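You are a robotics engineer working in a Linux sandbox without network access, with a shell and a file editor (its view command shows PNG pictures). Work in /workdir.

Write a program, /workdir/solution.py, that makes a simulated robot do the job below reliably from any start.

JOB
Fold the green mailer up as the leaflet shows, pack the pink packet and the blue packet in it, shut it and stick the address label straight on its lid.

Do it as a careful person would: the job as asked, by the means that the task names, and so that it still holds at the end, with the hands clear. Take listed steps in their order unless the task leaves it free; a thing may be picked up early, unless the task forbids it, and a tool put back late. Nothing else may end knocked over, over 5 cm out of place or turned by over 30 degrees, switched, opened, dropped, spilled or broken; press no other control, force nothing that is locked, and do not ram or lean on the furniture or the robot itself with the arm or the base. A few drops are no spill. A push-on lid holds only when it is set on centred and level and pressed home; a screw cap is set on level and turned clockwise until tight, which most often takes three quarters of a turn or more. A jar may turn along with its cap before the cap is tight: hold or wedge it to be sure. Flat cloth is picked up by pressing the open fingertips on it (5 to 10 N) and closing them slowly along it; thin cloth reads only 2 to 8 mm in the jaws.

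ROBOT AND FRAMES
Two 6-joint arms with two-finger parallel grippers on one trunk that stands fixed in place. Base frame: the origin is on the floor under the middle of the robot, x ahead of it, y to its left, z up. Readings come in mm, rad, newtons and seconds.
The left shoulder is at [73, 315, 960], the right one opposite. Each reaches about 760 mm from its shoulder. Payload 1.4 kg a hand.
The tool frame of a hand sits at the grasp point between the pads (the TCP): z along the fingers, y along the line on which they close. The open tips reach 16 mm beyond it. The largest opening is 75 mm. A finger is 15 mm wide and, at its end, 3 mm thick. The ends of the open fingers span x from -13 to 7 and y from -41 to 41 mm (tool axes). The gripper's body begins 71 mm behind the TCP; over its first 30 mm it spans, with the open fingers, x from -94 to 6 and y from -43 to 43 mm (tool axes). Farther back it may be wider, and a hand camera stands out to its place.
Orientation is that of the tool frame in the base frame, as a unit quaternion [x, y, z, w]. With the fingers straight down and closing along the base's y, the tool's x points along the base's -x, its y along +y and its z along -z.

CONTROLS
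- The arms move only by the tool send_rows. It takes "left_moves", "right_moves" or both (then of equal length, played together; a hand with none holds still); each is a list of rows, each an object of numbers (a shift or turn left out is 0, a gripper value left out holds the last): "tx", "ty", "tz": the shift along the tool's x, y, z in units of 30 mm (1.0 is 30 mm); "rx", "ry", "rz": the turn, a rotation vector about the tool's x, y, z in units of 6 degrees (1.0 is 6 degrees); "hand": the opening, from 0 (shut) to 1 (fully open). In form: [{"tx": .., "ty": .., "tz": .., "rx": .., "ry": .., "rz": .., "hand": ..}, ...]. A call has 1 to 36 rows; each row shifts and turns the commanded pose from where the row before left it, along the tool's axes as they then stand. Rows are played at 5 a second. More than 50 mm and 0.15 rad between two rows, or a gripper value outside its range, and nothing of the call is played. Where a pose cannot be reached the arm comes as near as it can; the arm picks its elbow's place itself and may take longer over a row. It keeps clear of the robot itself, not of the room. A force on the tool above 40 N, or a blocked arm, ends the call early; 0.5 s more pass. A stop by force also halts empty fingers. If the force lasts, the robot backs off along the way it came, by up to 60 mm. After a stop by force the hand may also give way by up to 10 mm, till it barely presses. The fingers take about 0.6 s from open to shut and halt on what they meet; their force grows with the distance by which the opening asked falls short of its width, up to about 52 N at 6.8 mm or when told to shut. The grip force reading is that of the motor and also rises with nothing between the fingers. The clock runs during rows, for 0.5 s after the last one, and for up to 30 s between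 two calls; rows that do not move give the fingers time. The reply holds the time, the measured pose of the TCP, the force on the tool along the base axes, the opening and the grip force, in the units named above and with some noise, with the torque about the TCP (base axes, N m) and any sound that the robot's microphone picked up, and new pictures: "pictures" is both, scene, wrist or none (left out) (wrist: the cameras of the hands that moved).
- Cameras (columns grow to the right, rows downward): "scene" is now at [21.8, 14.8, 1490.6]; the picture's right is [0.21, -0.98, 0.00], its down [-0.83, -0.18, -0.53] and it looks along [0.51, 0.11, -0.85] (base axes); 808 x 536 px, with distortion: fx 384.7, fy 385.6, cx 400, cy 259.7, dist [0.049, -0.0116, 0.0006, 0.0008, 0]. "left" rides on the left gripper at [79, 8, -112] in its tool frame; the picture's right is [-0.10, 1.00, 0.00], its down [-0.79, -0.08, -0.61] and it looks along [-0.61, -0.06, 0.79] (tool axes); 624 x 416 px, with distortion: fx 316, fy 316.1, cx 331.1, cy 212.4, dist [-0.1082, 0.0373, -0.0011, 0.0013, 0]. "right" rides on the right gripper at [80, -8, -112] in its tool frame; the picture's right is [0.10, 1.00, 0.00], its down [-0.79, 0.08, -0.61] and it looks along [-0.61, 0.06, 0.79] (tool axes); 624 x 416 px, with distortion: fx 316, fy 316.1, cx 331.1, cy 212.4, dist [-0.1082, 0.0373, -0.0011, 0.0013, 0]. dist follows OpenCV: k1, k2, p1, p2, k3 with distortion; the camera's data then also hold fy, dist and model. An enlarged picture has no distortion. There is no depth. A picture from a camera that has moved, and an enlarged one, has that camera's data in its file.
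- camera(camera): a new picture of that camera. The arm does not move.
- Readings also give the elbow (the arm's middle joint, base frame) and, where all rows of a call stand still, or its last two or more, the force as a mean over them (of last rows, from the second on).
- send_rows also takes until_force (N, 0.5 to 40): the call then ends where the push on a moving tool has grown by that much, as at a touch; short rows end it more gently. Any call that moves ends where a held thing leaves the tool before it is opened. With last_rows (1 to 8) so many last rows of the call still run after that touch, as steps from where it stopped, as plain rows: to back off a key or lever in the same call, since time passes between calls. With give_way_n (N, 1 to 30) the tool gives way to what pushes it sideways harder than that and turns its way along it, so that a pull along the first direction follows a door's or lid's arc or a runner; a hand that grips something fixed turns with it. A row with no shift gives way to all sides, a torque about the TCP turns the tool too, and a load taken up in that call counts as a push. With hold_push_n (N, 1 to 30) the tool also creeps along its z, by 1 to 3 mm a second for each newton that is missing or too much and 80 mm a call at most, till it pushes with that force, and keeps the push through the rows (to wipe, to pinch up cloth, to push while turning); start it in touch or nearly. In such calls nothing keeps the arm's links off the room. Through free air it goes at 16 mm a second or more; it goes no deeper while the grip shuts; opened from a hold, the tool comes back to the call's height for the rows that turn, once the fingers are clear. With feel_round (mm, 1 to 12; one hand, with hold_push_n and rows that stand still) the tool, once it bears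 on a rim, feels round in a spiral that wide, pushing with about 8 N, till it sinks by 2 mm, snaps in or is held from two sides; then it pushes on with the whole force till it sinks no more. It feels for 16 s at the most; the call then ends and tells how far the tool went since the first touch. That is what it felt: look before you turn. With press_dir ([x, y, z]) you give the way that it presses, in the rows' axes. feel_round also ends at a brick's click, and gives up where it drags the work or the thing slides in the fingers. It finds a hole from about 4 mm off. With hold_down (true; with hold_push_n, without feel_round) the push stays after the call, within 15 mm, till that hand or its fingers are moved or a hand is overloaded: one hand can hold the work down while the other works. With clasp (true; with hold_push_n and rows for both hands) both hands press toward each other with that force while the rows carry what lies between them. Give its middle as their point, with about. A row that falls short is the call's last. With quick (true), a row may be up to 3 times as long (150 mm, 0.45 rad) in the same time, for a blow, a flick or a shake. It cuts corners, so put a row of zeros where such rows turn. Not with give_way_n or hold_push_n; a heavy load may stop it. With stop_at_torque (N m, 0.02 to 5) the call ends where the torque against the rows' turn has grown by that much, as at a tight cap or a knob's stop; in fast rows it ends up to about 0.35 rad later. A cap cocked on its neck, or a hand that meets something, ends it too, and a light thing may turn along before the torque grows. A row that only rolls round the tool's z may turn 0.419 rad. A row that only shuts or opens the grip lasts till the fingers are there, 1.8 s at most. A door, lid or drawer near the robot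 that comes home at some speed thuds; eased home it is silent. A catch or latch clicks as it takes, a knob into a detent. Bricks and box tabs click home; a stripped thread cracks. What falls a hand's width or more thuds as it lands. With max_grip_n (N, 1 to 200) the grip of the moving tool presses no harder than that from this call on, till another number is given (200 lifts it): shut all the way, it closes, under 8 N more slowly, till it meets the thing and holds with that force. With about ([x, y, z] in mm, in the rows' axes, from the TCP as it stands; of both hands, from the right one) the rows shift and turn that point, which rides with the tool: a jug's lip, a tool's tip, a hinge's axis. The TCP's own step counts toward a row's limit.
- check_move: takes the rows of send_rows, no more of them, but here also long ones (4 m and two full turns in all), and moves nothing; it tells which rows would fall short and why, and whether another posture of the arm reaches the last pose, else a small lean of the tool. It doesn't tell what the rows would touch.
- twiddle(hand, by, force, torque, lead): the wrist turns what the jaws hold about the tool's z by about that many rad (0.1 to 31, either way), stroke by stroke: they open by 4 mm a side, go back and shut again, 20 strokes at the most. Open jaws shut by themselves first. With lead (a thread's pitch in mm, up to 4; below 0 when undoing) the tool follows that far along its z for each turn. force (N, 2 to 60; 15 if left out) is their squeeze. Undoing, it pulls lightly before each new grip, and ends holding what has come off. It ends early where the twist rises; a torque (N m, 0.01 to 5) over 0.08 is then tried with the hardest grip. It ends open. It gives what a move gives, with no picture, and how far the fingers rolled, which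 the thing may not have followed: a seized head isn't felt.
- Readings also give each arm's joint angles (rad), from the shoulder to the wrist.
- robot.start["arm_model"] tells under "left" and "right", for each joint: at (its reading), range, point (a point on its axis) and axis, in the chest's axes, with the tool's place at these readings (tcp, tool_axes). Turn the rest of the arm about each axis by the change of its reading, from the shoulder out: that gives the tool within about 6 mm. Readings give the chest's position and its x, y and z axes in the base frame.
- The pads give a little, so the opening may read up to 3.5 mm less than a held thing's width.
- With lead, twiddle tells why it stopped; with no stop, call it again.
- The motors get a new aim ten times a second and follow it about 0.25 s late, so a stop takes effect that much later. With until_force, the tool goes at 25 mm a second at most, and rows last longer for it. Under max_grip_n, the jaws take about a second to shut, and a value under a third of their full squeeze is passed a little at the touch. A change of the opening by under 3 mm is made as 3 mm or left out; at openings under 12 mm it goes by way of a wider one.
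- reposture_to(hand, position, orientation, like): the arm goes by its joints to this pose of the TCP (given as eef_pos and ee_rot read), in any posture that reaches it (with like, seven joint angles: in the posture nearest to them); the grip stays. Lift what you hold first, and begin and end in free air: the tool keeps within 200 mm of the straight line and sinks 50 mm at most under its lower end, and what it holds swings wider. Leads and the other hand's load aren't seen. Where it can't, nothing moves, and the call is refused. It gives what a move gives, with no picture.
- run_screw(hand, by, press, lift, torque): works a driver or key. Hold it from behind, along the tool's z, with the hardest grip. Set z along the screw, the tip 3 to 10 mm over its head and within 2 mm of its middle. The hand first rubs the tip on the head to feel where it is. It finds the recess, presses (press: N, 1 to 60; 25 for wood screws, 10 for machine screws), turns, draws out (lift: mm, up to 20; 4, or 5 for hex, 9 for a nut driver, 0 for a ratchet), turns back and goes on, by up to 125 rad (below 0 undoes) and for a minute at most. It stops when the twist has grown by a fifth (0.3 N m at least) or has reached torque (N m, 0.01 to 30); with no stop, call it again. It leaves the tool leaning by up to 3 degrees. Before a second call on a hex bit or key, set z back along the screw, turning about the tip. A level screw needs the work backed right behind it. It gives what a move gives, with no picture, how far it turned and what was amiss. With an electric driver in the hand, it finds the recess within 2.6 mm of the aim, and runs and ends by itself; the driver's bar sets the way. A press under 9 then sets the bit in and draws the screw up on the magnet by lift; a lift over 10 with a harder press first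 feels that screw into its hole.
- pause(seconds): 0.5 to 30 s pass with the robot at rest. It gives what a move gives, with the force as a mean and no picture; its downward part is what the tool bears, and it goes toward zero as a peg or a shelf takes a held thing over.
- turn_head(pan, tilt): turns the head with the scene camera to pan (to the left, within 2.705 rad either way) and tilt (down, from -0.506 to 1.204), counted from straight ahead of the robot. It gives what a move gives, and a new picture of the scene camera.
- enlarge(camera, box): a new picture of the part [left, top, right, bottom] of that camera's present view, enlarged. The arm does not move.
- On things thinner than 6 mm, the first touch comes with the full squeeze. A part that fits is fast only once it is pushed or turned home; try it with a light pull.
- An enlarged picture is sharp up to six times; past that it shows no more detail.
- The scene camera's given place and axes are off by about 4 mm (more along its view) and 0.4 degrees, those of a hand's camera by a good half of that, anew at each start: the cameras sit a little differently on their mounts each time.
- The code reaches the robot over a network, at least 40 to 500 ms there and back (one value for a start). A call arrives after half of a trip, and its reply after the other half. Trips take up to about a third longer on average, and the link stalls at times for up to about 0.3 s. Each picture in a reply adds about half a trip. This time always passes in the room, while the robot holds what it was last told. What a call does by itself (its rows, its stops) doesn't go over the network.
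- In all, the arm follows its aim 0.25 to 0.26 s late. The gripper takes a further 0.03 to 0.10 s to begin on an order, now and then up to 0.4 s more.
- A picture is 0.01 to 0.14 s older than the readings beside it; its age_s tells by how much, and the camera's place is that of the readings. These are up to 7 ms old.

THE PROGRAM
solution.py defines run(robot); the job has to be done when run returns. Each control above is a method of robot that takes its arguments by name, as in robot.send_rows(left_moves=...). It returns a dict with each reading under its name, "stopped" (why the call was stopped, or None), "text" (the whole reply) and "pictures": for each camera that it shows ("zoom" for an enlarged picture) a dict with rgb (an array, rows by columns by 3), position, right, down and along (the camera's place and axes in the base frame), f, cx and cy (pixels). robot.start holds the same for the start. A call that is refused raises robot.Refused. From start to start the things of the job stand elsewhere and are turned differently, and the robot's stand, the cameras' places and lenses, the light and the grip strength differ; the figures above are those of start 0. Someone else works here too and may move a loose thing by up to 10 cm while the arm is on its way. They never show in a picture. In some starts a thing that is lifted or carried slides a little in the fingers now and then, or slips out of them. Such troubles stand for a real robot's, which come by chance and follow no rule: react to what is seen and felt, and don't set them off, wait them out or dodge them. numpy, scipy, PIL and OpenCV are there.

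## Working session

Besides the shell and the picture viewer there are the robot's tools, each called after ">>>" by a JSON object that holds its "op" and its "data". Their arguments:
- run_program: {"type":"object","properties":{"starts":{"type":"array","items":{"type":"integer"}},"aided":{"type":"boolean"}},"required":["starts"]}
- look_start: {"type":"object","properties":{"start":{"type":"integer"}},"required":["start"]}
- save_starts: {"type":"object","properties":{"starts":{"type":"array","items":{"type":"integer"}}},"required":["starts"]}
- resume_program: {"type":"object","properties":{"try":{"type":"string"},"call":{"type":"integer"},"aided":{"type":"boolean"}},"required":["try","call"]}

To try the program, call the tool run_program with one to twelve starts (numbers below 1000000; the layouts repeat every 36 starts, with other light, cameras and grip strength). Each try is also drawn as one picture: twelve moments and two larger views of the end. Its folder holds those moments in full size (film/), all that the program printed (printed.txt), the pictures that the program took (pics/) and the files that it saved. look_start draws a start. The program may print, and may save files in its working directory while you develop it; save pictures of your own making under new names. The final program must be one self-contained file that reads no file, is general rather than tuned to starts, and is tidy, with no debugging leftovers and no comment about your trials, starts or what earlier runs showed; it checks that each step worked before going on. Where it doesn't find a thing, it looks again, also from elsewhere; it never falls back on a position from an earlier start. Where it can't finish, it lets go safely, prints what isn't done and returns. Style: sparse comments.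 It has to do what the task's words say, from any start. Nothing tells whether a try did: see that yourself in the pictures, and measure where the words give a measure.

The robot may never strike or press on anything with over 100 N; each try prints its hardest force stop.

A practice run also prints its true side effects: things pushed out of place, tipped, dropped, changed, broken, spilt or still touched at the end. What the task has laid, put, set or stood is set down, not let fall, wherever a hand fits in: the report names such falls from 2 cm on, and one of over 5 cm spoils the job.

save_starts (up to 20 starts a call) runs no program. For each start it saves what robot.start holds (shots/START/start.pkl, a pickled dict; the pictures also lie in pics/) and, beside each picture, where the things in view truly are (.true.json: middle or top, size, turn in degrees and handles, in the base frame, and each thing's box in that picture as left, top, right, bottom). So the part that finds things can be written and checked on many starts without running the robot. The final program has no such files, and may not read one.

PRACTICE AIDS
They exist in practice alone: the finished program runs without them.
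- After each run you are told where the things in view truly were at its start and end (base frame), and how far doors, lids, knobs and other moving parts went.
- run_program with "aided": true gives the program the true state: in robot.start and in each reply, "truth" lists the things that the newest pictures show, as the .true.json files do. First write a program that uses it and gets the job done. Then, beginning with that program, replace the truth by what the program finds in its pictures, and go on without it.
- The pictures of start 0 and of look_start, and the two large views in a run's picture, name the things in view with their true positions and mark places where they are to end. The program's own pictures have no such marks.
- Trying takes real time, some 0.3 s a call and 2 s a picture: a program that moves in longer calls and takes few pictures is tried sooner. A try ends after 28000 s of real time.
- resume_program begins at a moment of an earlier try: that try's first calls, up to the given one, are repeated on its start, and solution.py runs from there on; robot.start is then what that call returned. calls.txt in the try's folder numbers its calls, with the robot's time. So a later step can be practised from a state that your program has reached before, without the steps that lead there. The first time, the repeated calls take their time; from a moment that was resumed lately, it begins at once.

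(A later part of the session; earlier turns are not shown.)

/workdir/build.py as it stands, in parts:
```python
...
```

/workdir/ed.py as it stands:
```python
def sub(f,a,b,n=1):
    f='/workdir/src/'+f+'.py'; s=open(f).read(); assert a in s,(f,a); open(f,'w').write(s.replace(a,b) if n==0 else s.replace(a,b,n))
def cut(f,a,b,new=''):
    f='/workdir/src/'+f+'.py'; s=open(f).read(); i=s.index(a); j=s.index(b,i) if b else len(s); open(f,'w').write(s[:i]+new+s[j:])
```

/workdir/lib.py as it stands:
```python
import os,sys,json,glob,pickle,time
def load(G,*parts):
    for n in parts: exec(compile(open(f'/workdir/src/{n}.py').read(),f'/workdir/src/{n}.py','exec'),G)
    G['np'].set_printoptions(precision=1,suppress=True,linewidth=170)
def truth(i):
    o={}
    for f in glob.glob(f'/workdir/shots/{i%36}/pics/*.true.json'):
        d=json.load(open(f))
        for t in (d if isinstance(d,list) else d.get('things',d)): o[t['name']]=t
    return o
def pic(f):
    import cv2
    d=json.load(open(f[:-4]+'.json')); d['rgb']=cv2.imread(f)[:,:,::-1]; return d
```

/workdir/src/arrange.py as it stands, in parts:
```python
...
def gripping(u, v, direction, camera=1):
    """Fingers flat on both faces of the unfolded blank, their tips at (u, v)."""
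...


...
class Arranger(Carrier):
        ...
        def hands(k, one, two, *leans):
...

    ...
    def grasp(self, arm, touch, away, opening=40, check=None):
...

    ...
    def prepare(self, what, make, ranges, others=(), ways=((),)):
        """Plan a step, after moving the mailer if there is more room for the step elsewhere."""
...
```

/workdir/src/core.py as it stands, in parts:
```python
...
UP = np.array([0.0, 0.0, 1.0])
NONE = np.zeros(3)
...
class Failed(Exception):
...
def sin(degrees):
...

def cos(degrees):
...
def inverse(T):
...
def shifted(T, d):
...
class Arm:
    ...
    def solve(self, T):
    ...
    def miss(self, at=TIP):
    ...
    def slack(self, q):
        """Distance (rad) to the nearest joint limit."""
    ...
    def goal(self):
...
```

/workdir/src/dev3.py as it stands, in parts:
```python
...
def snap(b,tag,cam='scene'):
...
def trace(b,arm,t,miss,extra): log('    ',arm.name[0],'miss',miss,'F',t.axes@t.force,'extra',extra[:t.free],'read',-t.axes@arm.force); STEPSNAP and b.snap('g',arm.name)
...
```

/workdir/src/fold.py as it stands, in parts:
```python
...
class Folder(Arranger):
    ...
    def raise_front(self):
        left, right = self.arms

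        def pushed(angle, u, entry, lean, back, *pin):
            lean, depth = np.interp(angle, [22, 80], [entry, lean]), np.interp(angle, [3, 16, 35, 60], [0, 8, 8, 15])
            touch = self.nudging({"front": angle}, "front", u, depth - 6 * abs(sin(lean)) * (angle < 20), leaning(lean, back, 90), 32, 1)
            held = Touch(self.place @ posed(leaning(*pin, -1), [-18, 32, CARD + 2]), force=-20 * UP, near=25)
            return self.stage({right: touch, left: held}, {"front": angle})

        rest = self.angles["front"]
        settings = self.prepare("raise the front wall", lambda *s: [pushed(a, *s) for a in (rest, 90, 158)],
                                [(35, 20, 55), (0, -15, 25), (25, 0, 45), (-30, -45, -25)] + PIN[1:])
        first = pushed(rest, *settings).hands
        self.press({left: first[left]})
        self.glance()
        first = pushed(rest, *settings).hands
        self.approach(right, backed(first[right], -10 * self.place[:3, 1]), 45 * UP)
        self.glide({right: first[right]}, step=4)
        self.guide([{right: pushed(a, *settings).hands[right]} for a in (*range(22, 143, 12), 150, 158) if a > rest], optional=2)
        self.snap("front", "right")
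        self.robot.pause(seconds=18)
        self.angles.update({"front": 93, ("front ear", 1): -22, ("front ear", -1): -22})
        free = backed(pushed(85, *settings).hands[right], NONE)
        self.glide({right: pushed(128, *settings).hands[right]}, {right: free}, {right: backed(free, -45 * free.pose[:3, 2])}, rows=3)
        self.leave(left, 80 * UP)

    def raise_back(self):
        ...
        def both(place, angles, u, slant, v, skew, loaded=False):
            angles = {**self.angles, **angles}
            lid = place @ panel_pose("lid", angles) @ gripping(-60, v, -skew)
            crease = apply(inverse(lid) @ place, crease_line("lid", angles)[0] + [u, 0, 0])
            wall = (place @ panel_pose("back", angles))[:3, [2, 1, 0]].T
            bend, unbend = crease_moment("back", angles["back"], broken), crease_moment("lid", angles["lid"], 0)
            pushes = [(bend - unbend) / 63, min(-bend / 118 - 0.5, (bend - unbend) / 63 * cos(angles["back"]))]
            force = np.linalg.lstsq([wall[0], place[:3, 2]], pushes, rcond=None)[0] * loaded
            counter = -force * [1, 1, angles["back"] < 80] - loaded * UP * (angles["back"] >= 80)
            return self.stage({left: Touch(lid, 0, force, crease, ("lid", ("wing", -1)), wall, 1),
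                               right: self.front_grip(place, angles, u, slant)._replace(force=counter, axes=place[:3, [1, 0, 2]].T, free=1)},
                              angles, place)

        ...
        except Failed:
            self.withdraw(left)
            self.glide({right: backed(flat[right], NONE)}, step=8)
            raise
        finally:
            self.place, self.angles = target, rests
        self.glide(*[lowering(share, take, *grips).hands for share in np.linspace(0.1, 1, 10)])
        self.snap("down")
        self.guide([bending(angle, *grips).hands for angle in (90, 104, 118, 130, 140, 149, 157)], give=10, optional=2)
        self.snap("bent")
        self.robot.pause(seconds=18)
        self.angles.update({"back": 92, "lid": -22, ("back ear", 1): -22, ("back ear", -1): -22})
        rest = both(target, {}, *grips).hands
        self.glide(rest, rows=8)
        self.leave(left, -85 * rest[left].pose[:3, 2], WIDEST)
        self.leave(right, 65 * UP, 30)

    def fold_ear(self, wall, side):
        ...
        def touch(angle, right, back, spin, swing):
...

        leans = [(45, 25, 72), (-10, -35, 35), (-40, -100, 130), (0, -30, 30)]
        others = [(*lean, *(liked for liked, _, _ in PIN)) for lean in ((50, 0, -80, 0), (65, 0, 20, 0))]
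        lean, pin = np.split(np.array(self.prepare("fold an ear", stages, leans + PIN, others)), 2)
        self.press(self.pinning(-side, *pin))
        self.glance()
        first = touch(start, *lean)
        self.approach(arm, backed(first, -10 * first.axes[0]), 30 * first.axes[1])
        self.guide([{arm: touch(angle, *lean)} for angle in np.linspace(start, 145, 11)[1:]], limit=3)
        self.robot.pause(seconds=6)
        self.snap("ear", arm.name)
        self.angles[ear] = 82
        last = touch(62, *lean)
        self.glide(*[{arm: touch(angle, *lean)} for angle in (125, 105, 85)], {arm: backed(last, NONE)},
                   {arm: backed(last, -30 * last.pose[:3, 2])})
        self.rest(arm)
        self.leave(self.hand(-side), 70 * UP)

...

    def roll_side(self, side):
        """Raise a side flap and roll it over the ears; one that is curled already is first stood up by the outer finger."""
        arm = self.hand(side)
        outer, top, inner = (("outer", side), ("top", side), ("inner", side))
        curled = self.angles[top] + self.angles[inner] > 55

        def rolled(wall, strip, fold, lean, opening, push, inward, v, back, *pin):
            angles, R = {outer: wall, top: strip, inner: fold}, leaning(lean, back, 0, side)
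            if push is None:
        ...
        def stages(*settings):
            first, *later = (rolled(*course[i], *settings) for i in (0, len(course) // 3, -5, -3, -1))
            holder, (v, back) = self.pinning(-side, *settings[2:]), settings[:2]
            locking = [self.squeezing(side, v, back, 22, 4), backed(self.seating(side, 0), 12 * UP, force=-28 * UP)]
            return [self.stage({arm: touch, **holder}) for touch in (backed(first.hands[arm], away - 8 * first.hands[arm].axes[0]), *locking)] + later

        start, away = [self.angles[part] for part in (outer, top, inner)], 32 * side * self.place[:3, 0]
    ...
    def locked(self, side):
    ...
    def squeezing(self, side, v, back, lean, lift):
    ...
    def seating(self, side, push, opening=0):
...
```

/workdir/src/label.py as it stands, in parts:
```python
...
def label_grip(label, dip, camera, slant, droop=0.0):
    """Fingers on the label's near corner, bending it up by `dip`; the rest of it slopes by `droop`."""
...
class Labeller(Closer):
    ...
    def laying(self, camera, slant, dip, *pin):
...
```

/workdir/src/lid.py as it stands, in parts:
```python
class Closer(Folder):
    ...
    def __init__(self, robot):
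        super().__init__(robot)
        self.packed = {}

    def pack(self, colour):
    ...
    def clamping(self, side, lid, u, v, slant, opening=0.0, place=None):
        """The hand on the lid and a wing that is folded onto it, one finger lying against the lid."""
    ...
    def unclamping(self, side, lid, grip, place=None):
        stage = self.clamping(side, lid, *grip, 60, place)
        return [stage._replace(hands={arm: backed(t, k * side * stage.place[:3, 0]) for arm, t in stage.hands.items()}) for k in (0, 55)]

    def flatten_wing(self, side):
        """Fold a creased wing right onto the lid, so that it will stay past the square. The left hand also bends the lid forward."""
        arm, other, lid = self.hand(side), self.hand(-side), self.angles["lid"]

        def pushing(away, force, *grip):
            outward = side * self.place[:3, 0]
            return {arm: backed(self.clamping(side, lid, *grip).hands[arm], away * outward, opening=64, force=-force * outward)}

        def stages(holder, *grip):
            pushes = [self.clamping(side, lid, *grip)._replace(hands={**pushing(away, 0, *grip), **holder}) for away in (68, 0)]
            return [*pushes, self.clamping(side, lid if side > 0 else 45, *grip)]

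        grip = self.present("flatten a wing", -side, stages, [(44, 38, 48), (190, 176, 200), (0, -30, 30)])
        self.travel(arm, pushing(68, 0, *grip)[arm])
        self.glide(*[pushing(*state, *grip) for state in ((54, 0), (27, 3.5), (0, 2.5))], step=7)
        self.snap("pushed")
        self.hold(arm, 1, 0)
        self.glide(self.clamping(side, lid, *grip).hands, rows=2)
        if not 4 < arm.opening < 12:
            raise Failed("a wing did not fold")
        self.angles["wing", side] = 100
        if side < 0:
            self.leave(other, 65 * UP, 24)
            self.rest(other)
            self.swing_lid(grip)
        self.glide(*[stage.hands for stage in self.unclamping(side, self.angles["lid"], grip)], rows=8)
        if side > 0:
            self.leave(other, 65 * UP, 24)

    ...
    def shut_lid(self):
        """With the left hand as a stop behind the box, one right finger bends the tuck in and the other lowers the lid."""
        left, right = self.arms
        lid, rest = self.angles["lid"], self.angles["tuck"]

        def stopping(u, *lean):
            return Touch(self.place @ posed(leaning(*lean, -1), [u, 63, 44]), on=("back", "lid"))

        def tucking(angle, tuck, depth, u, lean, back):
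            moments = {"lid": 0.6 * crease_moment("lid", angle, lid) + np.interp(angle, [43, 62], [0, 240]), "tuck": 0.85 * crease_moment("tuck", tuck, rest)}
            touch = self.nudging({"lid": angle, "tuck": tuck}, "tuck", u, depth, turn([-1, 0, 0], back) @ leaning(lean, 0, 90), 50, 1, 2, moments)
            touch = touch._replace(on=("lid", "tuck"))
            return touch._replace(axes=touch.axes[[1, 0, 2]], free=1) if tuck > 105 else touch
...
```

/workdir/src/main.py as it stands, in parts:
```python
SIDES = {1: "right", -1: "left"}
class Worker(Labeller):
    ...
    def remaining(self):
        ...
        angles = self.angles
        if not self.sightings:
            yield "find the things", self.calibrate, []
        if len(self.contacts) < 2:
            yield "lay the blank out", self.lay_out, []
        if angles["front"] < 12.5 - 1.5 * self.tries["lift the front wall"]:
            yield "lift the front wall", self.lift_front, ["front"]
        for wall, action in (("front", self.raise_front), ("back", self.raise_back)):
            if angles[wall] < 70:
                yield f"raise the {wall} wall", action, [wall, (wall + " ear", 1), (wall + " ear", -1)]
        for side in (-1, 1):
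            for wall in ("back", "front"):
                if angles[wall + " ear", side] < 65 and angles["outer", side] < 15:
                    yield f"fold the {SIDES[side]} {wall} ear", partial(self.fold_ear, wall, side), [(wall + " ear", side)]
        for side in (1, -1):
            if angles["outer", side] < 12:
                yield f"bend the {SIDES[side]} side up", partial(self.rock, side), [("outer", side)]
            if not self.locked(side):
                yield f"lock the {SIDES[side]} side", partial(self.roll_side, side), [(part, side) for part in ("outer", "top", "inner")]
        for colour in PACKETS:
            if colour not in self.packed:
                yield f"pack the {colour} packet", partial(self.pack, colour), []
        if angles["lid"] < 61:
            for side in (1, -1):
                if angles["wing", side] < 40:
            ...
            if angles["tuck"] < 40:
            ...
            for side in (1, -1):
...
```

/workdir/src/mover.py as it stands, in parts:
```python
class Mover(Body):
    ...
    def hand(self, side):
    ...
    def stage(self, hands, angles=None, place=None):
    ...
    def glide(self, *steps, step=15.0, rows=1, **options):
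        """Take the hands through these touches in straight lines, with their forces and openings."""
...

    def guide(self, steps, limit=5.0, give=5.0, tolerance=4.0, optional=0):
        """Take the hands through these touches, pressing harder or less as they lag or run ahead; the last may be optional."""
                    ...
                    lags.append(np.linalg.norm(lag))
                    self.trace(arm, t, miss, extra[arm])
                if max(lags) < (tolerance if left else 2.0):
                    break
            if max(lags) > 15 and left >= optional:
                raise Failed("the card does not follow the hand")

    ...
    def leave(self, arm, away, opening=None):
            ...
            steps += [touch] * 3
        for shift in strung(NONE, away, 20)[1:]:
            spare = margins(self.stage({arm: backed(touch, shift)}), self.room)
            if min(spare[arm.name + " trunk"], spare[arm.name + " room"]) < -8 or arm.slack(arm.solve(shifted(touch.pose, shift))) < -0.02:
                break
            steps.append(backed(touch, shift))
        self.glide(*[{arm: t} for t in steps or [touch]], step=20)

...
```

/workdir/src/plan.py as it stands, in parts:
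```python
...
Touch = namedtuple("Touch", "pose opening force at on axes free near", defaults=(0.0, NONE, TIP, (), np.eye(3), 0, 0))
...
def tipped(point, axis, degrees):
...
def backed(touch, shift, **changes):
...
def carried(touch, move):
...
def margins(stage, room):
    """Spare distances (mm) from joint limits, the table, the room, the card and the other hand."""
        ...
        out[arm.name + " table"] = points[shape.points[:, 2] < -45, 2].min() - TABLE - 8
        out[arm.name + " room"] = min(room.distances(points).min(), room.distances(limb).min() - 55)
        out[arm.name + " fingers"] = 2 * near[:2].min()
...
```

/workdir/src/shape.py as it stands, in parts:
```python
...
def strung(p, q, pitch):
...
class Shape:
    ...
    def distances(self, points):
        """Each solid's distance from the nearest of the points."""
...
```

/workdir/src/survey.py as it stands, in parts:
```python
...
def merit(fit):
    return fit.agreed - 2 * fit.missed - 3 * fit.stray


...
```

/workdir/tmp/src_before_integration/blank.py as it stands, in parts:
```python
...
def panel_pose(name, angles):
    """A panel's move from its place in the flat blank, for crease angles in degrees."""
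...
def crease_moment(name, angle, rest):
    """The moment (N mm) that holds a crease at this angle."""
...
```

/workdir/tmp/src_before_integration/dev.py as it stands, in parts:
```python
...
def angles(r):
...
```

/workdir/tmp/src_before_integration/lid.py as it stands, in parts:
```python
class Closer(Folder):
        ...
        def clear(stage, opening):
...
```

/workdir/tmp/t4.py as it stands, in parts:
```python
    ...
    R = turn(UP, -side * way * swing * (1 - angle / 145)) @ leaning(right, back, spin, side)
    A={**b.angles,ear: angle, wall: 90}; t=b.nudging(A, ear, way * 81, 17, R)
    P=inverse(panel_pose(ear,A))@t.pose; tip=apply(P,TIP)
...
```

```bash
cd /workdir && grep -n "tolerance" src/{core,mover,pack,arrange,fold,lid,label}.py | cut -c1-120; python3 - <<'E'
exec(open('/workdir/ed.py').read())
sub('mover','def guide(self, steps, limit=5.0, give=5.0, tolerance=4.0, optional=0):','def guide(self, steps, limit=5.0, give=5.0, astray=math.inf, optional=0):')
sub('mover','''                    self.trace(arm, t, miss, extra[arm])
                if max(lags) < (tolerance if left else 2.0):''','''                    self.trace(arm, t, miss, extra[arm])
                    if abs(miss[1]) > astray and left >= optional:
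                        raise Failed("a finger strays on the card")
                if max(lags) < (4 if left else 2):''')
sub('plan','''        out[arm.name + " room"] = min(room.distances(points).min(), room.distances(limb).min() - 55)''',
'''        motor = limb[1] + 28 * np.array([math.sin(q[0]), arm.side * math.cos(q[0]), 0])
        out[arm.name + " room"] = min(room.distances(points).min(), room.distances(np.r_[limb, [motor]]).min() - 55)''')
sub('fold','(0, -15, 25), (25, 0, 45), (-30, -45, -25)','(0, -15, 15), (25, 0, 45), (-30, -45, -25)')
sub('fold','150, 158) if a > rest], optional=2)','150, 158) if a > rest], give=4, astray=11.5, optional=2)')
sub('fold','(90, 104, 118, 130, 140, 149, 157)], give=10, optional=2)','(90, 104, 118, 130, 140, 149, 157, 163)], give=10, optional=3)')
sub('fold','ear, way * 81, 17, R)','ear, way * 81, np.interp(angle, [0, 50], [17, 20]), R)')
sub('fold','np.linspace(start, 145, 11)[1:]], limit=3)','np.linspace(start, 145, 11)[1:]], limit=3, give=1.5, astray=15)')
sub('fold','''    def roll_side(self, side):''','''    def stand_back(self):
        """Draw the back wall upright by one of its ears, so that they lie low enough for the side walls to fold over them."""
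        def drawn(angle, push, side, slant):
            ear = "back ear", side
            pose = self.place @ panel_pose(ear, {**self.angles, "back": angle}) @ gripping(side * 113, 97, -90 - side * slant, -side)
            return self.stage({self.hand(side): Touch(pose, force=-push * UP, on=(ear,))}, {"back": angle})

        def stages(*grip):
            first = drawn(start, 0, *grip)
            return [first._replace(hands={arm: t._replace(opening=30) for arm, t in first.hands.items()}), drawn(91, 3, *grip)]

        start = self.angles["back"]
        grip = self.prepare("stand the back wall up", stages, [(25, 5, 45)], ways=[(side,) for side in (1, -1) if self.angles["top", side] < 20])
        (arm, first), = drawn(start, 0, *grip).hands.items()
        self.grasp(arm, first, -55 * first.pose[:3, 2], 30, self.glance)
        self.glide(drawn(91, 3, *grip).hands, rows=6)
        self.snap("stood", arm.name)
        self.angles["back"] = 89
        self.leave(arm, -55 * arm.goal[:3, 2], 24)

    def roll_side(self, side):''')
sub('fold','''            locking = [self.squeezing(side, v, back, 22, 4), backed(self.seating(side, 0), 12 * UP, force=-28 * UP)]
            return [self.stage({arm: touch, **holder}) for touch in (backed(first.hands[arm], away - 8 * first.hands[arm].axes[0]), *locking)] + later
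''','''            locking = self.squeezing(side, v, back, 22, 4), backed(self.seating(side, 0), 12 * UP, force=-28 * UP)
            later += [self.stage({arm: touch, **holder}, dict.fromkeys((outer, top, inner), 90)) for touch in locking]
            return [self.stage({arm: backed(first.hands[arm], away - 8 * first.hands[arm].axes[0]), **holder}), *later]
''')
sub('main','''            if angles[wall] < 70:
''','''            if angles[wall] < (76 if angles["back"] < 40 else 66) and max(angles[wall + " ear", side] for side in SIDES) < 40:
''')
sub('main','''            if not self.locked(side):
''','''            if angles["back"] < 86 - 3 * self.tries["stand the back wall up"]:
                yield "stand the back wall up", self.stand_back, []
            if not self.locked(side):
''')
sub('main','''            for side in (1, -1):
                if angles["wing", side] < 40:
                    yield f"crease the {SIDES[side]} wing", partial(self.crease, ("wing", side), side), [("wing", side)]
            if angles["tuck"] < 40:
                yield "crease the tuck flap", partial(self.crease, "tuck", -1), ["tuck"]
            for side in (1, -1):
                if angles["wing", side] < 75 or (side < 0 and angles["lid"] < 3):
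''','''            for name, flap, side in (("right wing", ("wing", 1), 1), ("left wing", ("wing", -1), -1), ("tuck flap", "tuck", -1)):
                if angles[flap] < 40 and angles["lid"] < 3 and not self.wings_in:
                    yield f"crease the {name}", partial(self.crease, flap, side), [flap]
            for side in SIDES:
                if side not in self.wings_in:
''')
sub('lid','        self.packed = {}\n','        self.packed, self.wings_in = {}, set()\n')
sub('lid','''        self.angles["wing", side] = 100
''','''        self.angles["wing", side] = 100
        self.wings_in.add(side)
''')
sub('lid','stage = self.clamping(side, lid, *grip, 60, place)','stage = self.clamping(side, lid, *grip, 70, place)')
sub('lid','''        lid, rest = self.angles["lid"], self.angles["tuck"]
''','''        lid, rest = self.angles["lid"], np.clip(self.angles["tuck"], 52, 72)
        if lid < 8:
            self.wings_in.clear()
            raise Failed("a wing has caught on a side wall")
''')
sub('survey','return fit.agreed - 2 * fit.missed - 3 * fit.stray','return fit.agreed - 2 * fit.missed - 3 * fit.stray - 5 * max(0, fit.angles["front"] - 102)')
E
cat dryall.sh; sed -n 60,100p dry.py
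```

```text
src/core.py:327:    def settle(self, *arms, tolerance=1.0, tries=4):
src/core.py:330:            late = [a for a in arms if gap(a.true_pose(a.q), a.goal)[0] > tolerance]
src/mover.py:112:    def guide(self, steps, limit=5.0, give=5.0, tolerance=4.0, optional=0):
src/mover.py:136:                if max(lags) < (tolerance if left else 2.0):
# dryall.sh [layouts]: dry runs in parallel, prints the last line of each
mkdir -p /workdir/tmp/dry; cd /workdir; L=${@:-$(seq 0 35)}
echo $L | tr ' ' '\n' | xargs -P $(nproc) -I{} sh -c 'timeout 550 python3 dry.py {} > tmp/dry/{}.txt 2>&1'
for i in $L; do echo "$i: $(grep -c elsewhere tmp/dry/$i.txt) $(tail -1 tmp/dry/$i.txt | cut -c1-130)"; done
    if not all(n in t for n in('address label','pink packet','blue packet')): print('GUESSED',[n for n in('address label','pink packet','blue packet') if n not in t])
    b.table=pickle.load(open('/workdir/tmp/tables.pkl','rb'))[LAYOUT]
    tall=lambda x,y:apply(b.table,np.r_[block((x,-25),y,(-50,0)),block((x+70,45),y,[270])])
    b.others=[tall(-215,(-535 if LAYOUT==10 else -455,-25)),tall(-220,(-1500,-1160)),apply(b.table,block((-420,-320),(-1200,-1070),(-50,35)))]
    b.furnish(); b.sightings=[1]
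    for a in b.arms: b.play({a:[a.solve(b.resting(a).pose)]})
    print('table',mine(b.table),{n:mine(T) for n,T in b.loose.items() if n!='label'})
Body.clicks=property(lambda s:2,lambda s,v:None); Body.play=play; Body.settle=lambda *a,**k:None; Mover.drawn=drawn; Surveyor.calibrate=calibrate
Mover.trace=Mover.snap=Surveyor.glance=Surveyor.adjust=Surveyor.hand_view=lambda *a,**k:None
def look(b,*c): b.place=lying(*bearings(b.place))
Surveyor.look=look; Surveyor.find=lambda b,n:b.loose[n]
match=lambda v,c,pose,*a:(pose,1)
Labeller.label_at=lambda b,g:g if b.label_laid or not b.label_hold else None
_noted=noted
Mover.noted=lambda b,what,*a:None if what=='hover' else _noted(b,what,*a)
checkpoint=lambda b,n:print('==',n,mine(b.place),'%.0f s cpu %.0f'%(ROWS[0],time.process_time()))
def fail(b,what,*a):
    if what=='failed' and not os.environ.get('GO') and not (RAKED and RAKED.pop()): raise Until(str(a[0])+' '+' '.join(f'{f.name}:{f.lineno}' for f in traceback.extract_tb(a[0].__traceback__)[1:]))
    if what!='hover': _noted(b,what,*a)
Mover.noted=fail
_rake=Carrier.rake
def rake(b,c):
    _rake(b,c); T=b.loose[c]; b.loose[c]=shifted(T,60*unit([400,max(260,240+b.place[1,3]),T[2,3]]-T[:3,3])); b.furnish(); RAKED.append(1)
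Carrier.rake=rake; RAKED=[]
if __name__=='__main__':
    CK=sys.argv[1].split(':'); LAYOUT=int(CK[len(CK)>1])
    if len(CK)>1: checkpoint=lambda b,n,N=[0],c=checkpoint:(c(b,n),N.append(0),len(N)>2+int(os.environ.get('MORE',0)) and sys.exit())
    try: b=restore(Fake(LAYOUT),f'/workdir/runs/{int(CK[0]):03d}_start{CK[1]}/ck_{CK[2]}.pkl') if len(CK)>1 else Worker(Fake(LAYOUT)); b.work(); print('DONE %.0f s cpu %.0f'%(ROWS[0],time.process_time()))
    except Until as e: print('STOPPED',e)
    finally:
        if SHOTS: cv2.imwrite('/workdir/tmp/a.png',np.hstack(SHOTS[-5:]))
```

```bash
cd /workdir && python3 - <<'E'
exec(open('/workdir/ed.py').read())
sub('fold','''        self.angles[ear] = 82
        last = touch(62, *lean)
        self.glide(*[{arm: touch(angle, *lean)} for angle in (125, 105, 85)], {arm: backed(last, NONE)},
                   {arm: backed(last, -30 * last.pose[:3, 2])})
''','''        self.angles[ear] = self.angles[wall] = 82
        last = touch(62, *lean)
        self.glide(*[{arm: touch(angle, *lean)} for angle in (125, 105, 85)], {arm: backed(last, NONE)},
                   {arm: backed(last, -30 * last.pose[:3, 2])})
''')
E
NEAR=0 python3 dry.py 0 "stand the" "shut the" 2>&1 | cut -c1-150 | tail -42
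```

```text
== lock the right side [395, 2, 740] -86 464 s cpu 28
  elsewhere roll a side wall -2.0 10.0 [ 21.  55. -13.]
  plan move the box [1, 0, 0, 0, 0, 0] {}
  plan roll a side wall [19, -25, 20, 35, 0, 90] {}
  seat 18 [-1.  1.  0.] [1. 0. 0.]
== bend the left side up [420, 55, 740] -103 544 s cpu 32
  plan tip the box [64, 4, -6] {}
== lock the left side [420, 55, 740] -103 566 s cpu 32
  plan roll a side wall [19, -25, 20, 35, 0, 90] {}
  seat 18 [-0. -1.  0.] [0. 0. 0.]
== pack the pink packet [420, 55, 740] -103 627 s cpu 33
  plan carry the pink packet [-1, 180, 0, 21, 12, 2, 34] {}
  set [-1. -1.  0.]
== pack the blue packet [420, 55, 740] -103 654 s cpu 34
  plan carry the blue packet [-1, 180, 0, 24, 8, 4, 23] {}
  set [1. 1. 0.]
== crease the right wing [420, 55, 740] -103 685 s cpu 34
  plan crease a flap of the lid [1, 106, -7, 15, 33, 102, 194, 43, 0] {}
== crease the left wing [390, 106, 740] -97 725 s cpu 36
  plan crease a flap of the lid [-1, -8, 18, 17, 38, 103, 190, 41, 0] {}
== crease the tuck flap [400, -8, 740] -72 767 s cpu 37
  plan crease a flap of the lid [3, -49, 17, 22, 31, 31, 270, 31, 0] {}
== fold the right wing in [404, -49, 740] -73 807 s cpu 39
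  plan flatten a wing [8, 73, -10, 10, 30, 45, 184, 2] {}
== fold the left wing in [401, 73, 740] -100 851 s cpu 40
  plan flatten a wing [9, -188, 1, 10, 30, 48, 183, 3] {}
  plan let the lid go [22, -189, 9] {}
== tuck the lid in [421, -189, 740] -81 906 s cpu 41
  elsewhere shut the lid -0.0 15.0 [ 0. 24.  6.]
  plan move the box [1, 19, 38, 5, 74, 4] {'right card': (1, 0)}
  plan shut the lid [18, 20, -26, 52, 23, 85] {}
  home [ 0. -0.  0.] [1. 0. 0.]
== take the label [382, 24, 740] -84 976 s cpu 46
  plan stick the label on [-1, 26, 27, 49, 37, 2, 74] {}
  NEAR right {'fixed': (-4, 3)} 15 take_label:44 glide:109
  peel [-0.  1.  0.] [1. 0. 0.]
== stick the label on [382, 24, 740] -84 994 s cpu 48
  plan lay the label [49, 36, 3, 74] {}
== rub the label down [382, 24, 740] -84 1028 s cpu 49
  plan rub the label down [35, 0, 90] {}
  label [0. 0. 0.] 0.0
DONE 1059 s cpu 49
```

```bash
cd /workdir && UNTIL="lock the right" python3 dry.py 0 "stand the" 2>&1 | cut -c1-150 | tail -5
```

```text
  plan tip the box [64, 3, -7] {}
== stand the back wall up [395, 2, 740] -86 448 s cpu 27
  plan stand the back wall up [1, 31] {}
== lock the right side [395, 2, 740] -86 464 s cpu 27
STOPPED 
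```

View /workdir/tmp/a.png

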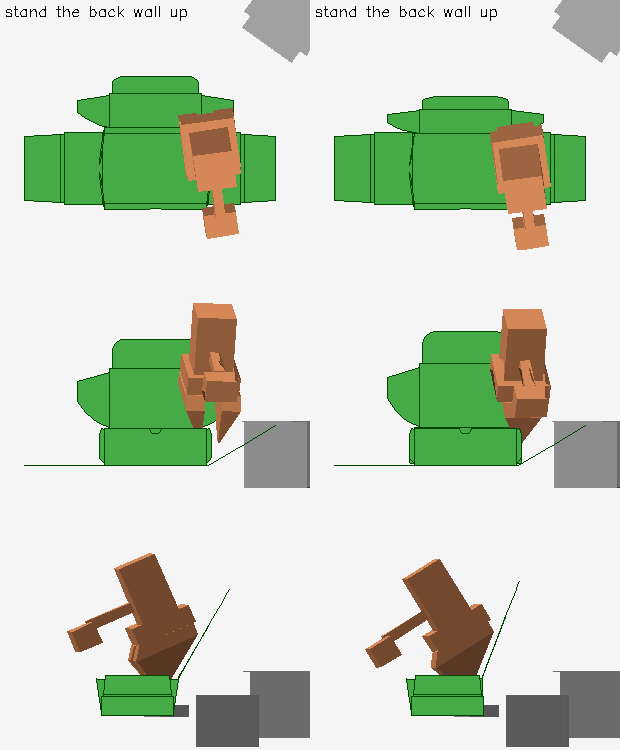

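```bash
cd /workdir; sh dryall.sh 0 1 2 3 4 5 6 7 8 9 10 11; grep -h NEAR tmp/dry/{0,1,2,3,4,5,6,7,8,9,10,11}.txt | grep -v take_label | cut -c1-140
```

```text
0: 2 DONE 1059 s cpu 50
1: 2 DONE 1077 s cpu 52
2: 4 DONE 1132 s cpu 84
3: 3 STOPPED the right arm does not reach take_label:55 glide:106 check:214
4: 2 DONE 1139 s cpu 52
5: 4 DONE 1187 s cpu 98
6: 5 DONE 1121 s cpu 90
7: 2 DONE 1088 s cpu 51
8: 2 DONE 1055 s cpu 47
9: 4 DONE 1148 s cpu 85
10: 4 DONE 1196 s cpu 70
11: 4 STOPPED the right arm does not reach take_label:55 glide:106 check:214
  NEAR left {'table': (-3, 2)} 2 raise_back:168 guide:122 glide:109
  NEAR left {'table': (-3, 2)} 2 raise_back:168 guide:122 glide:109
  NEAR left {'table': (-5, 2)} 2 raise_back:168 guide:122 glide:109
  NEAR left {'table': (-3, 2)} 2 raise_back:168 guide:122 glide:109
  NEAR right {'fixed': (-5, 1)} 2 fold_ear:201 guide:122 glide:109
  NEAR right {'cmd': (-7, 5)} 5 raise_front:84 approach:148 glide:109
  NEAR right {'cmd': (-4, 1)} 3 raise_front:85 glide:109
  NEAR left {'table': (-4, 2)} 2 raise_back:168 guide:122 glide:109
  NEAR right {'cmd': (-2, 2)} 5 raise_front:84 approach:148 glide:109
  NEAR right {'cmd': (0, 1)} 3 raise_front:85 glide:109
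  NEAR right {'hands': (0, 1)} 2 raise_back:147 guide:122 glide:109
  NEAR left {'table': (-3, 2)} 2 raise_back:168 guide:122 glide:109
  NEAR left {'table': (-1, 1)} 9 raise_back:173 glide:109
  NEAR right {'fixed': (-8, 5)} 6 fold_ear:206 glide:109
  NEAR right {'fixed': (-7, 1)} 20 fold_ear:208 rest:49 travel:90
  NEAR right {'fixed': (-2, 22)} 24 roll_side:283 approach:145 travel:90
  NEAR right {'fixed': (-2, 1)} 4 roll_side:283 approach:148 glide:109
  NEAR left {'table': (-3, 2)} 2 raise_back:168 guide:122 glide:109
  NEAR right {'cmd': (-1, 2)} 5 raise_front:84 approach:148 glide:109
  NEAR left {'table': (-3, 2)} 2 raise_back:168 guide:122 glide:109
  NEAR left {'table': (-3, 2)} 2 raise_back:168 guide:122 glide:109
  NEAR right {'hands': (-1, 28)} 30 raise_front:84 approach:145 travel:90
  NEAR right {'cmd': (-2, 5)} 5 raise_front:84 approach:148 glide:109
  NEAR left {'table': (-3, 2)} 2 raise_back:168 guide:122 glide:109
  NEAR right {'fixed': (-1, 2)} 2 fold_ear:201 guide:122 glide:109
  NEAR right {'fixed': (-9, 5)} 6 fold_ear:206 glide:109
  NEAR right {'fixed': (-3, 1)} 20 fold_ear:208 rest:49 travel:90
  NEAR left {'table': (-5, 2)} 2 raise_back:168 guide:122 glide:109
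  NEAR left {'fixed': (-2, 7)} 10 raise_back:153 leave:167 glide:109
  NEAR left {'fixed': (-5, 12)} 21 raise_back:166 glide:109
  NEAR left {'table': (-6, 2)} 2 raise_back:168 guide:122 glide:109
  NEAR left {'table': (0, 1)} 8 raise_back:173 glide:109
```

```bash
cd /workdir && cat src/label.py; head -3 tmp/dry/3.txt tmp/dry/11.txt | cut -c1-200; tail -4 tmp/dry/3.txt tmp/dry/11.txt | cut -c1-160; grep -l "fixed.*fold_ear:206" tmp/dry/{?,10,11}.txt
```

```text
LABEL_SPOT = np.array([18.0, 1.5, 64.0])
LAYING = [(24, 23, 50), *PIN[1:]]


def label_grip(label, dip, camera, slant, droop=0.0):
    """Fingers on the label's near corner, bending it up by `dip`; the rest of it slopes by `droop`."""
    near = tipped([0, 46, 0], [-1, 0, 0], droop) @ tipped([0, -15, 0], [-1, 0, 0], dip - droop)
    return Touch(label @ near @ shifted(gripping(-33 * camera, -32, 90 - camera * slant, camera), -CARD / 2 * UP))


class Labeller(Closer):
    label_hold = None
    label_laid = label_rubbed = False

    def rubbing(self, u, v, *lean):
        return Touch(self.place @ posed(leaning(*lean, -1), LABEL_SPOT + [u, v, 2]), force=-7 * UP, near=25)

    def laying(self, camera, slant, dip, *pin):
        laid = label_grip(self.place @ frame(None, LABEL_SPOT), dip, camera, slant)._replace(on=("lid", "tuck", "front"))
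        return [self.stage({self.right: backed(laid, d, opening=12), self.left: self.rubbing(0, 5, *pin)})
                for d in (NONE, -35 * self.place[:3, 1] + 15 * UP)] + [self.stage({self.right: backed(laid, 90 * UP)})]

    def take_label(self):
        """Pinch the label's free corner, roll it off its backing and lift it."""
        right, label = self.right, self.find("label")

        def stages(camera, slant, dip, *lay):
            around = label_grip(label, dip, camera, slant)._replace(opening=18 + dip)
            return [self.stage({right: backed(around, d)}) for d in (NONE, -25 * label[:3, 1], 60 * UP)] + self.laying(camera, slant, *lay)

        def still_there():
            seen = self.label_at(label)
            if seen is None or gap(seen, label)[0] > 8:
                raise Failed("the label was moved")

        self.furnish("label")
        camera, slant, dip, *_ = self.prepare("stick the label on", stages, [(30, -30, 55), (8, 6, 50), *LAYING], ways=[(-1,), (1,)])
        self.furnish()
        taken = label_grip(label, dip, camera, slant)
        self.approach(right, backed(taken, NONE, opening=14 + dip), -25 * label[:3, 1], still_there)
        self.snap("around", "right")
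        for roll in (16, 22, 30):
            rolled = carried(taken, label @ tipped([-camera * 17, 0, 0], [0, camera, 0], roll) @ inverse(label))
            self.glide({right: taken}, {right: rolled}, {right: backed(rolled, 16 * UP + 3 * camera * label[:3, 0])}, rows=5, max_grip_n=200)
            self.settle(right, tries=2)
            self.snap("peeled", "right")
            self.noted("peel", right.miss(), right.force)
            if right.miss()[2] < 8:
                break
        else:
            self.glide({right: taken})
            self.leave(right, -40 * label[:3, 1], 14 + dip)
            raise Failed("the label does not come off the feeder")
        self.glide({right: backed(rolled, 55 * UP + 10 * camera * label[:3, 0])}, step=6)
        self.glide({right: label_grip(shifted(label, 90 * UP), dip, camera, slant, dip)})
        self.label_hold = camera, slant

    def lay_label(self):
        """Set the label's far edge on the lid, lower the rest, and hold it down while the fingers come away."""
        left, right = self.arms
        dip, *pin = self.plan("lay the label", partial(self.laying, *self.label_hold), LAYING)

        def over(height, droop=dip):
            return {right: label_grip(self.place @ frame(None, LABEL_SPOT + height * UP), dip, *self.label_hold, droop)}

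        self.travel(right, over(60)[right], 60)
        if self.label_at(self.loose["label"]) is not None:
            self.label_hold = None
            raise Failed("the label stayed on the feeder")
        self.glance()
        self.glide(over(20))
        self.settle(right)
        self.snap("over")
        self.glide(*[over(0, droop) for droop in np.linspace(dip, 1, 7)], step=3)
        self.settle(right)
        self.snap("laid")
        self.press({left: self.rubbing(0, 5, *pin)})
        self.label_laid = True
        del self.loose["label"]
        self.leave(right, -35 * self.place[:3, 1] + 15 * UP, 12)
        self.snap("freed")
        self.rest(right)
        self.leave(left, 30 * UP)

    def label_at(self, guess):
        view, clues = self.view_round(guess[None, :3, 3], 100), label_clues(self.wood)[:1]
        pose, score = match(view, clues, guess, np.arange(-20, 20, 0.5), 24, 1.5)
        self.noted("find", "label at", view, pose, score)
        return pose if score > 0.5 else None

    def rub_label(self):
        spot = self.place @ frame(None, LABEL_SPOT)
        label = self.label_at(spot)
        if label is None:
            raise Failed("the label is not on the lid")
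        off = inverse(spot) @ label
        dabs = apply(off, [(u, v, 0) for u in (-33, 0, 33) for v in (-31, 0, 31)])[:, :2]
        lean = self.prepare("rub the label down", lambda *s: [self.stage({self.left: self.rubbing(*dab, *s)}) for dab in dabs[::2]], PIN[1:])
        touches = [self.rubbing(*dab, *lean) for dab in dabs]
        self.travel(self.left, backed(touches[0], 30 * UP))
        self.glide(*[{self.left: t} for dab in touches for t in (backed(dab, 10 * UP), backed(dab, NONE), dab, dab, backed(dab, 10 * UP))], rows=2)
        self.label_rubbed = True
        self.noted("label", off[:3, 3], heading(off))
        if abs(heading(off)) > 5:
            print(f"The label is {abs(heading(off)):.0f} degrees askew.")
==> tmp/dry/3.txt <==
== find the things [0, 0, 0] 0 0 s cpu 0
table [771, 528, 740] 3 {'pink': '[240, 92, 749] 17', 'blue': '[358, 181, 749] -41', 'feeder': '[419, -448, 815] -70'}
== lay the blank out [419, -120, 740] -89 5 s cpu 0

==> tmp/dry/11.txt <==
== find the things [0, 0, 0] 0 0 s cpu 0
table [807, 425, 740] -4 {'pink': '[425, 162, 749] -113', 'blue': '[298, 149, 749] 90', 'feeder': '[215, -498, 815] -83'}
== lay the blank out [291, -127, 740] -124 4 s cpu 0
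tmp/dry/5.txt
tmp/dry/9.txttail: option used in invalid context -- 4
```

```bash
cd /workdir && python3 - <<'E'
exec(open('/workdir/ed.py').read())
sub('fold','(90, 104, 118, 130, 140, 149, 157, 163)], give=10, optional=3)','(90, 104, 118, 130, 140, 149, 157)], limit=4, give=10, optional=2)')
sub('fold','''            bend, unbend = crease_moment("back", angles["back"], broken), crease_moment("lid", angles["lid"], 0)
''','''            bend = crease_moment("back", angles["back"], broken) + np.interp(angles["back"], [140, 157], [0, 130])
            unbend = crease_moment("lid", angles["lid"], 0)
''')
sub('mover','''        for shift in strung(NONE, away, 20)[1:]:
            spare = margins(self.stage({arm: backed(touch, shift)}), self.room)
            if min(spare[arm.name + " trunk"], spare[arm.name + " room"]) < -8 or arm.slack(arm.solve(shifted(touch.pose, shift))) < -0.02:
                break
''','''        least = min(0, margins(self.stage({arm: touch}), self.room)[arm.name + " room"] - 4)
        for shift in strung(NONE, away, 20)[1:]:
            spare, q = margins(self.stage({arm: backed(touch, shift)}), self.room), arm.solve(shifted(touch.pose, shift))
            if spare[arm.name + " trunk"] < -8 or spare[arm.name + " room"] < least or arm.slack(q) < -0.02:
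                break
''')
sub('fold','''        self.glide(*[{arm: touch(angle, *lean)} for angle in (125, 105, 85)], {arm: backed(last, NONE)},
                   {arm: backed(last, -30 * last.pose[:3, 2])})
''','''        self.glide(*[{arm: touch(angle, *lean)} for angle in (125, 105, 85)], {arm: backed(last, NONE)})
        self.leave(arm, -30 * last.pose[:3, 2])
''')
sub('label','''        def stages(camera, slant, dip, *lay):
            around = label_grip(label, dip, camera, slant)._replace(opening=18 + dip)
            return [self.stage({right: backed(around, d)}) for d in (NONE, -25 * label[:3, 1], 60 * UP)] + self.laying(camera, slant, *lay)
''','''        def peeling(roll, lift, camera, slant, dip):
            move = label @ shifted(tipped([-camera * 17, 0, 0], [0, camera, 0], roll), [camera * lift / 5.4, 0, lift]) @ inverse(label)
            return {right: carried(label_grip(label, dip, camera, slant), move)}

        def stages(camera, slant, dip, *lay):
            around = label_grip(label, dip, camera, slant)._replace(opening=18 + dip)
            hands = {right: around}, {right: backed(around, -25 * label[:3, 1])}, peeling(16, 55, camera, slant, dip)
            return [*map(self.stage, hands), *self.laying(camera, slant, *lay)]
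''')
sub('label','''            rolled = carried(taken, label @ tipped([-camera * 17, 0, 0], [0, camera, 0], roll) @ inverse(label))
            self.glide({right: taken}, {right: rolled}, {right: backed(rolled, 16 * UP + 3 * camera * label[:3, 0])}, rows=5, max_grip_n=200)
''','''            self.glide({right: taken}, *[peeling(roll, lift, camera, slant, dip) for lift in (0, 16)], rows=5, max_grip_n=200)
''')
sub('label','''        self.glide({right: backed(rolled, 55 * UP + 10 * camera * label[:3, 0])}, step=6)
        self.glide({right: label_grip(shifted(label, 90 * UP), dip, camera, slant, dip)})
        self.label_hold = camera, slant
''','''        self.label_hold = camera, slant
        with suppress(Failed):
            self.glide(peeling(roll, 55, camera, slant, dip), step=6)
            self.glide({right: label_grip(shifted(label, 90 * UP), dip, camera, slant, dip)})
''')
E
sh dryall.sh 3 11 5 9; grep -h NEAR tmp/dry/{3,11,5,9}.txt | cut -c1-120; grep -h "plan stick" tmp/dry/{3,11,5,9}.txt
```

```text
3: 3 DONE 1087 s cpu 61
11: 4 DONE 1158 s cpu 70
5: 4 DONE 1191 s cpu 92
9: 4 DONE 1144 s cpu 94
  NEAR right {'fixed': (-5, 1)} 2 fold_ear:202 guide:122 glide:109
  NEAR right {'fixed': (-4, 3)} 15 take_label:48 glide:109
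  NEAR left {'fixed': (-2, 7)} 10 raise_back:154 leave:168 glide:109
  NEAR left {'fixed': (-5, 12)} 21 raise_back:167 glide:109
  NEAR right {'fixed': (-4, 2)} 15 take_label:48 glide:109
  NEAR right {'cmd': (-2, 2)} 5 raise_front:84 approach:148 glide:109
  NEAR right {'cmd': (0, 1)} 3 raise_front:85 glide:109
  NEAR right {'hands': (-1, 1)} 2 raise_back:148 guide:122 glide:109
  NEAR right {'fixed': (-2, 1)} 2 fold_ear:208 leave:168 glide:109
  NEAR right {'fixed': (-2, 1)} 26 fold_ear:209 rest:49 travel:90
  NEAR right {'fixed': (-4, 2)} 15 take_label:48 glide:109
  NEAR right {'hands': (-1, 28)} 30 raise_front:84 approach:145 travel:90
  NEAR right {'cmd': (-2, 5)} 5 raise_front:84 approach:148 glide:109
  NEAR right {'fixed': (-1, 2)} 2 fold_ear:202 guide:122 glide:109
  NEAR right {'fixed': (-3, 32)} 33 roll_side:284 approach:145 travel:90
  NEAR right {'fixed': (-2, 1)} 4 roll_side:284 approach:148 glide:109
  NEAR right {'fixed': (-4, 2)} 15 take_label:48 glide:109
  plan stick the label on [-1, 31, 44, 50, 40, 0, 75] {'right fingers': (5, 3), 'right joints': (5, 4)}
  plan stick the label on [-1, 23, 36, 50, 38, 2, 74] {}
  plan stick the label on [1, 14, 47, 40, 52, 30, 98] {}
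  plan stick the label on [-1, 14, 45, 44, 38, 1, 75] {}
```

```bash
cd /workdir && python3 build.py limit=6800
```

```text
(no output)
```

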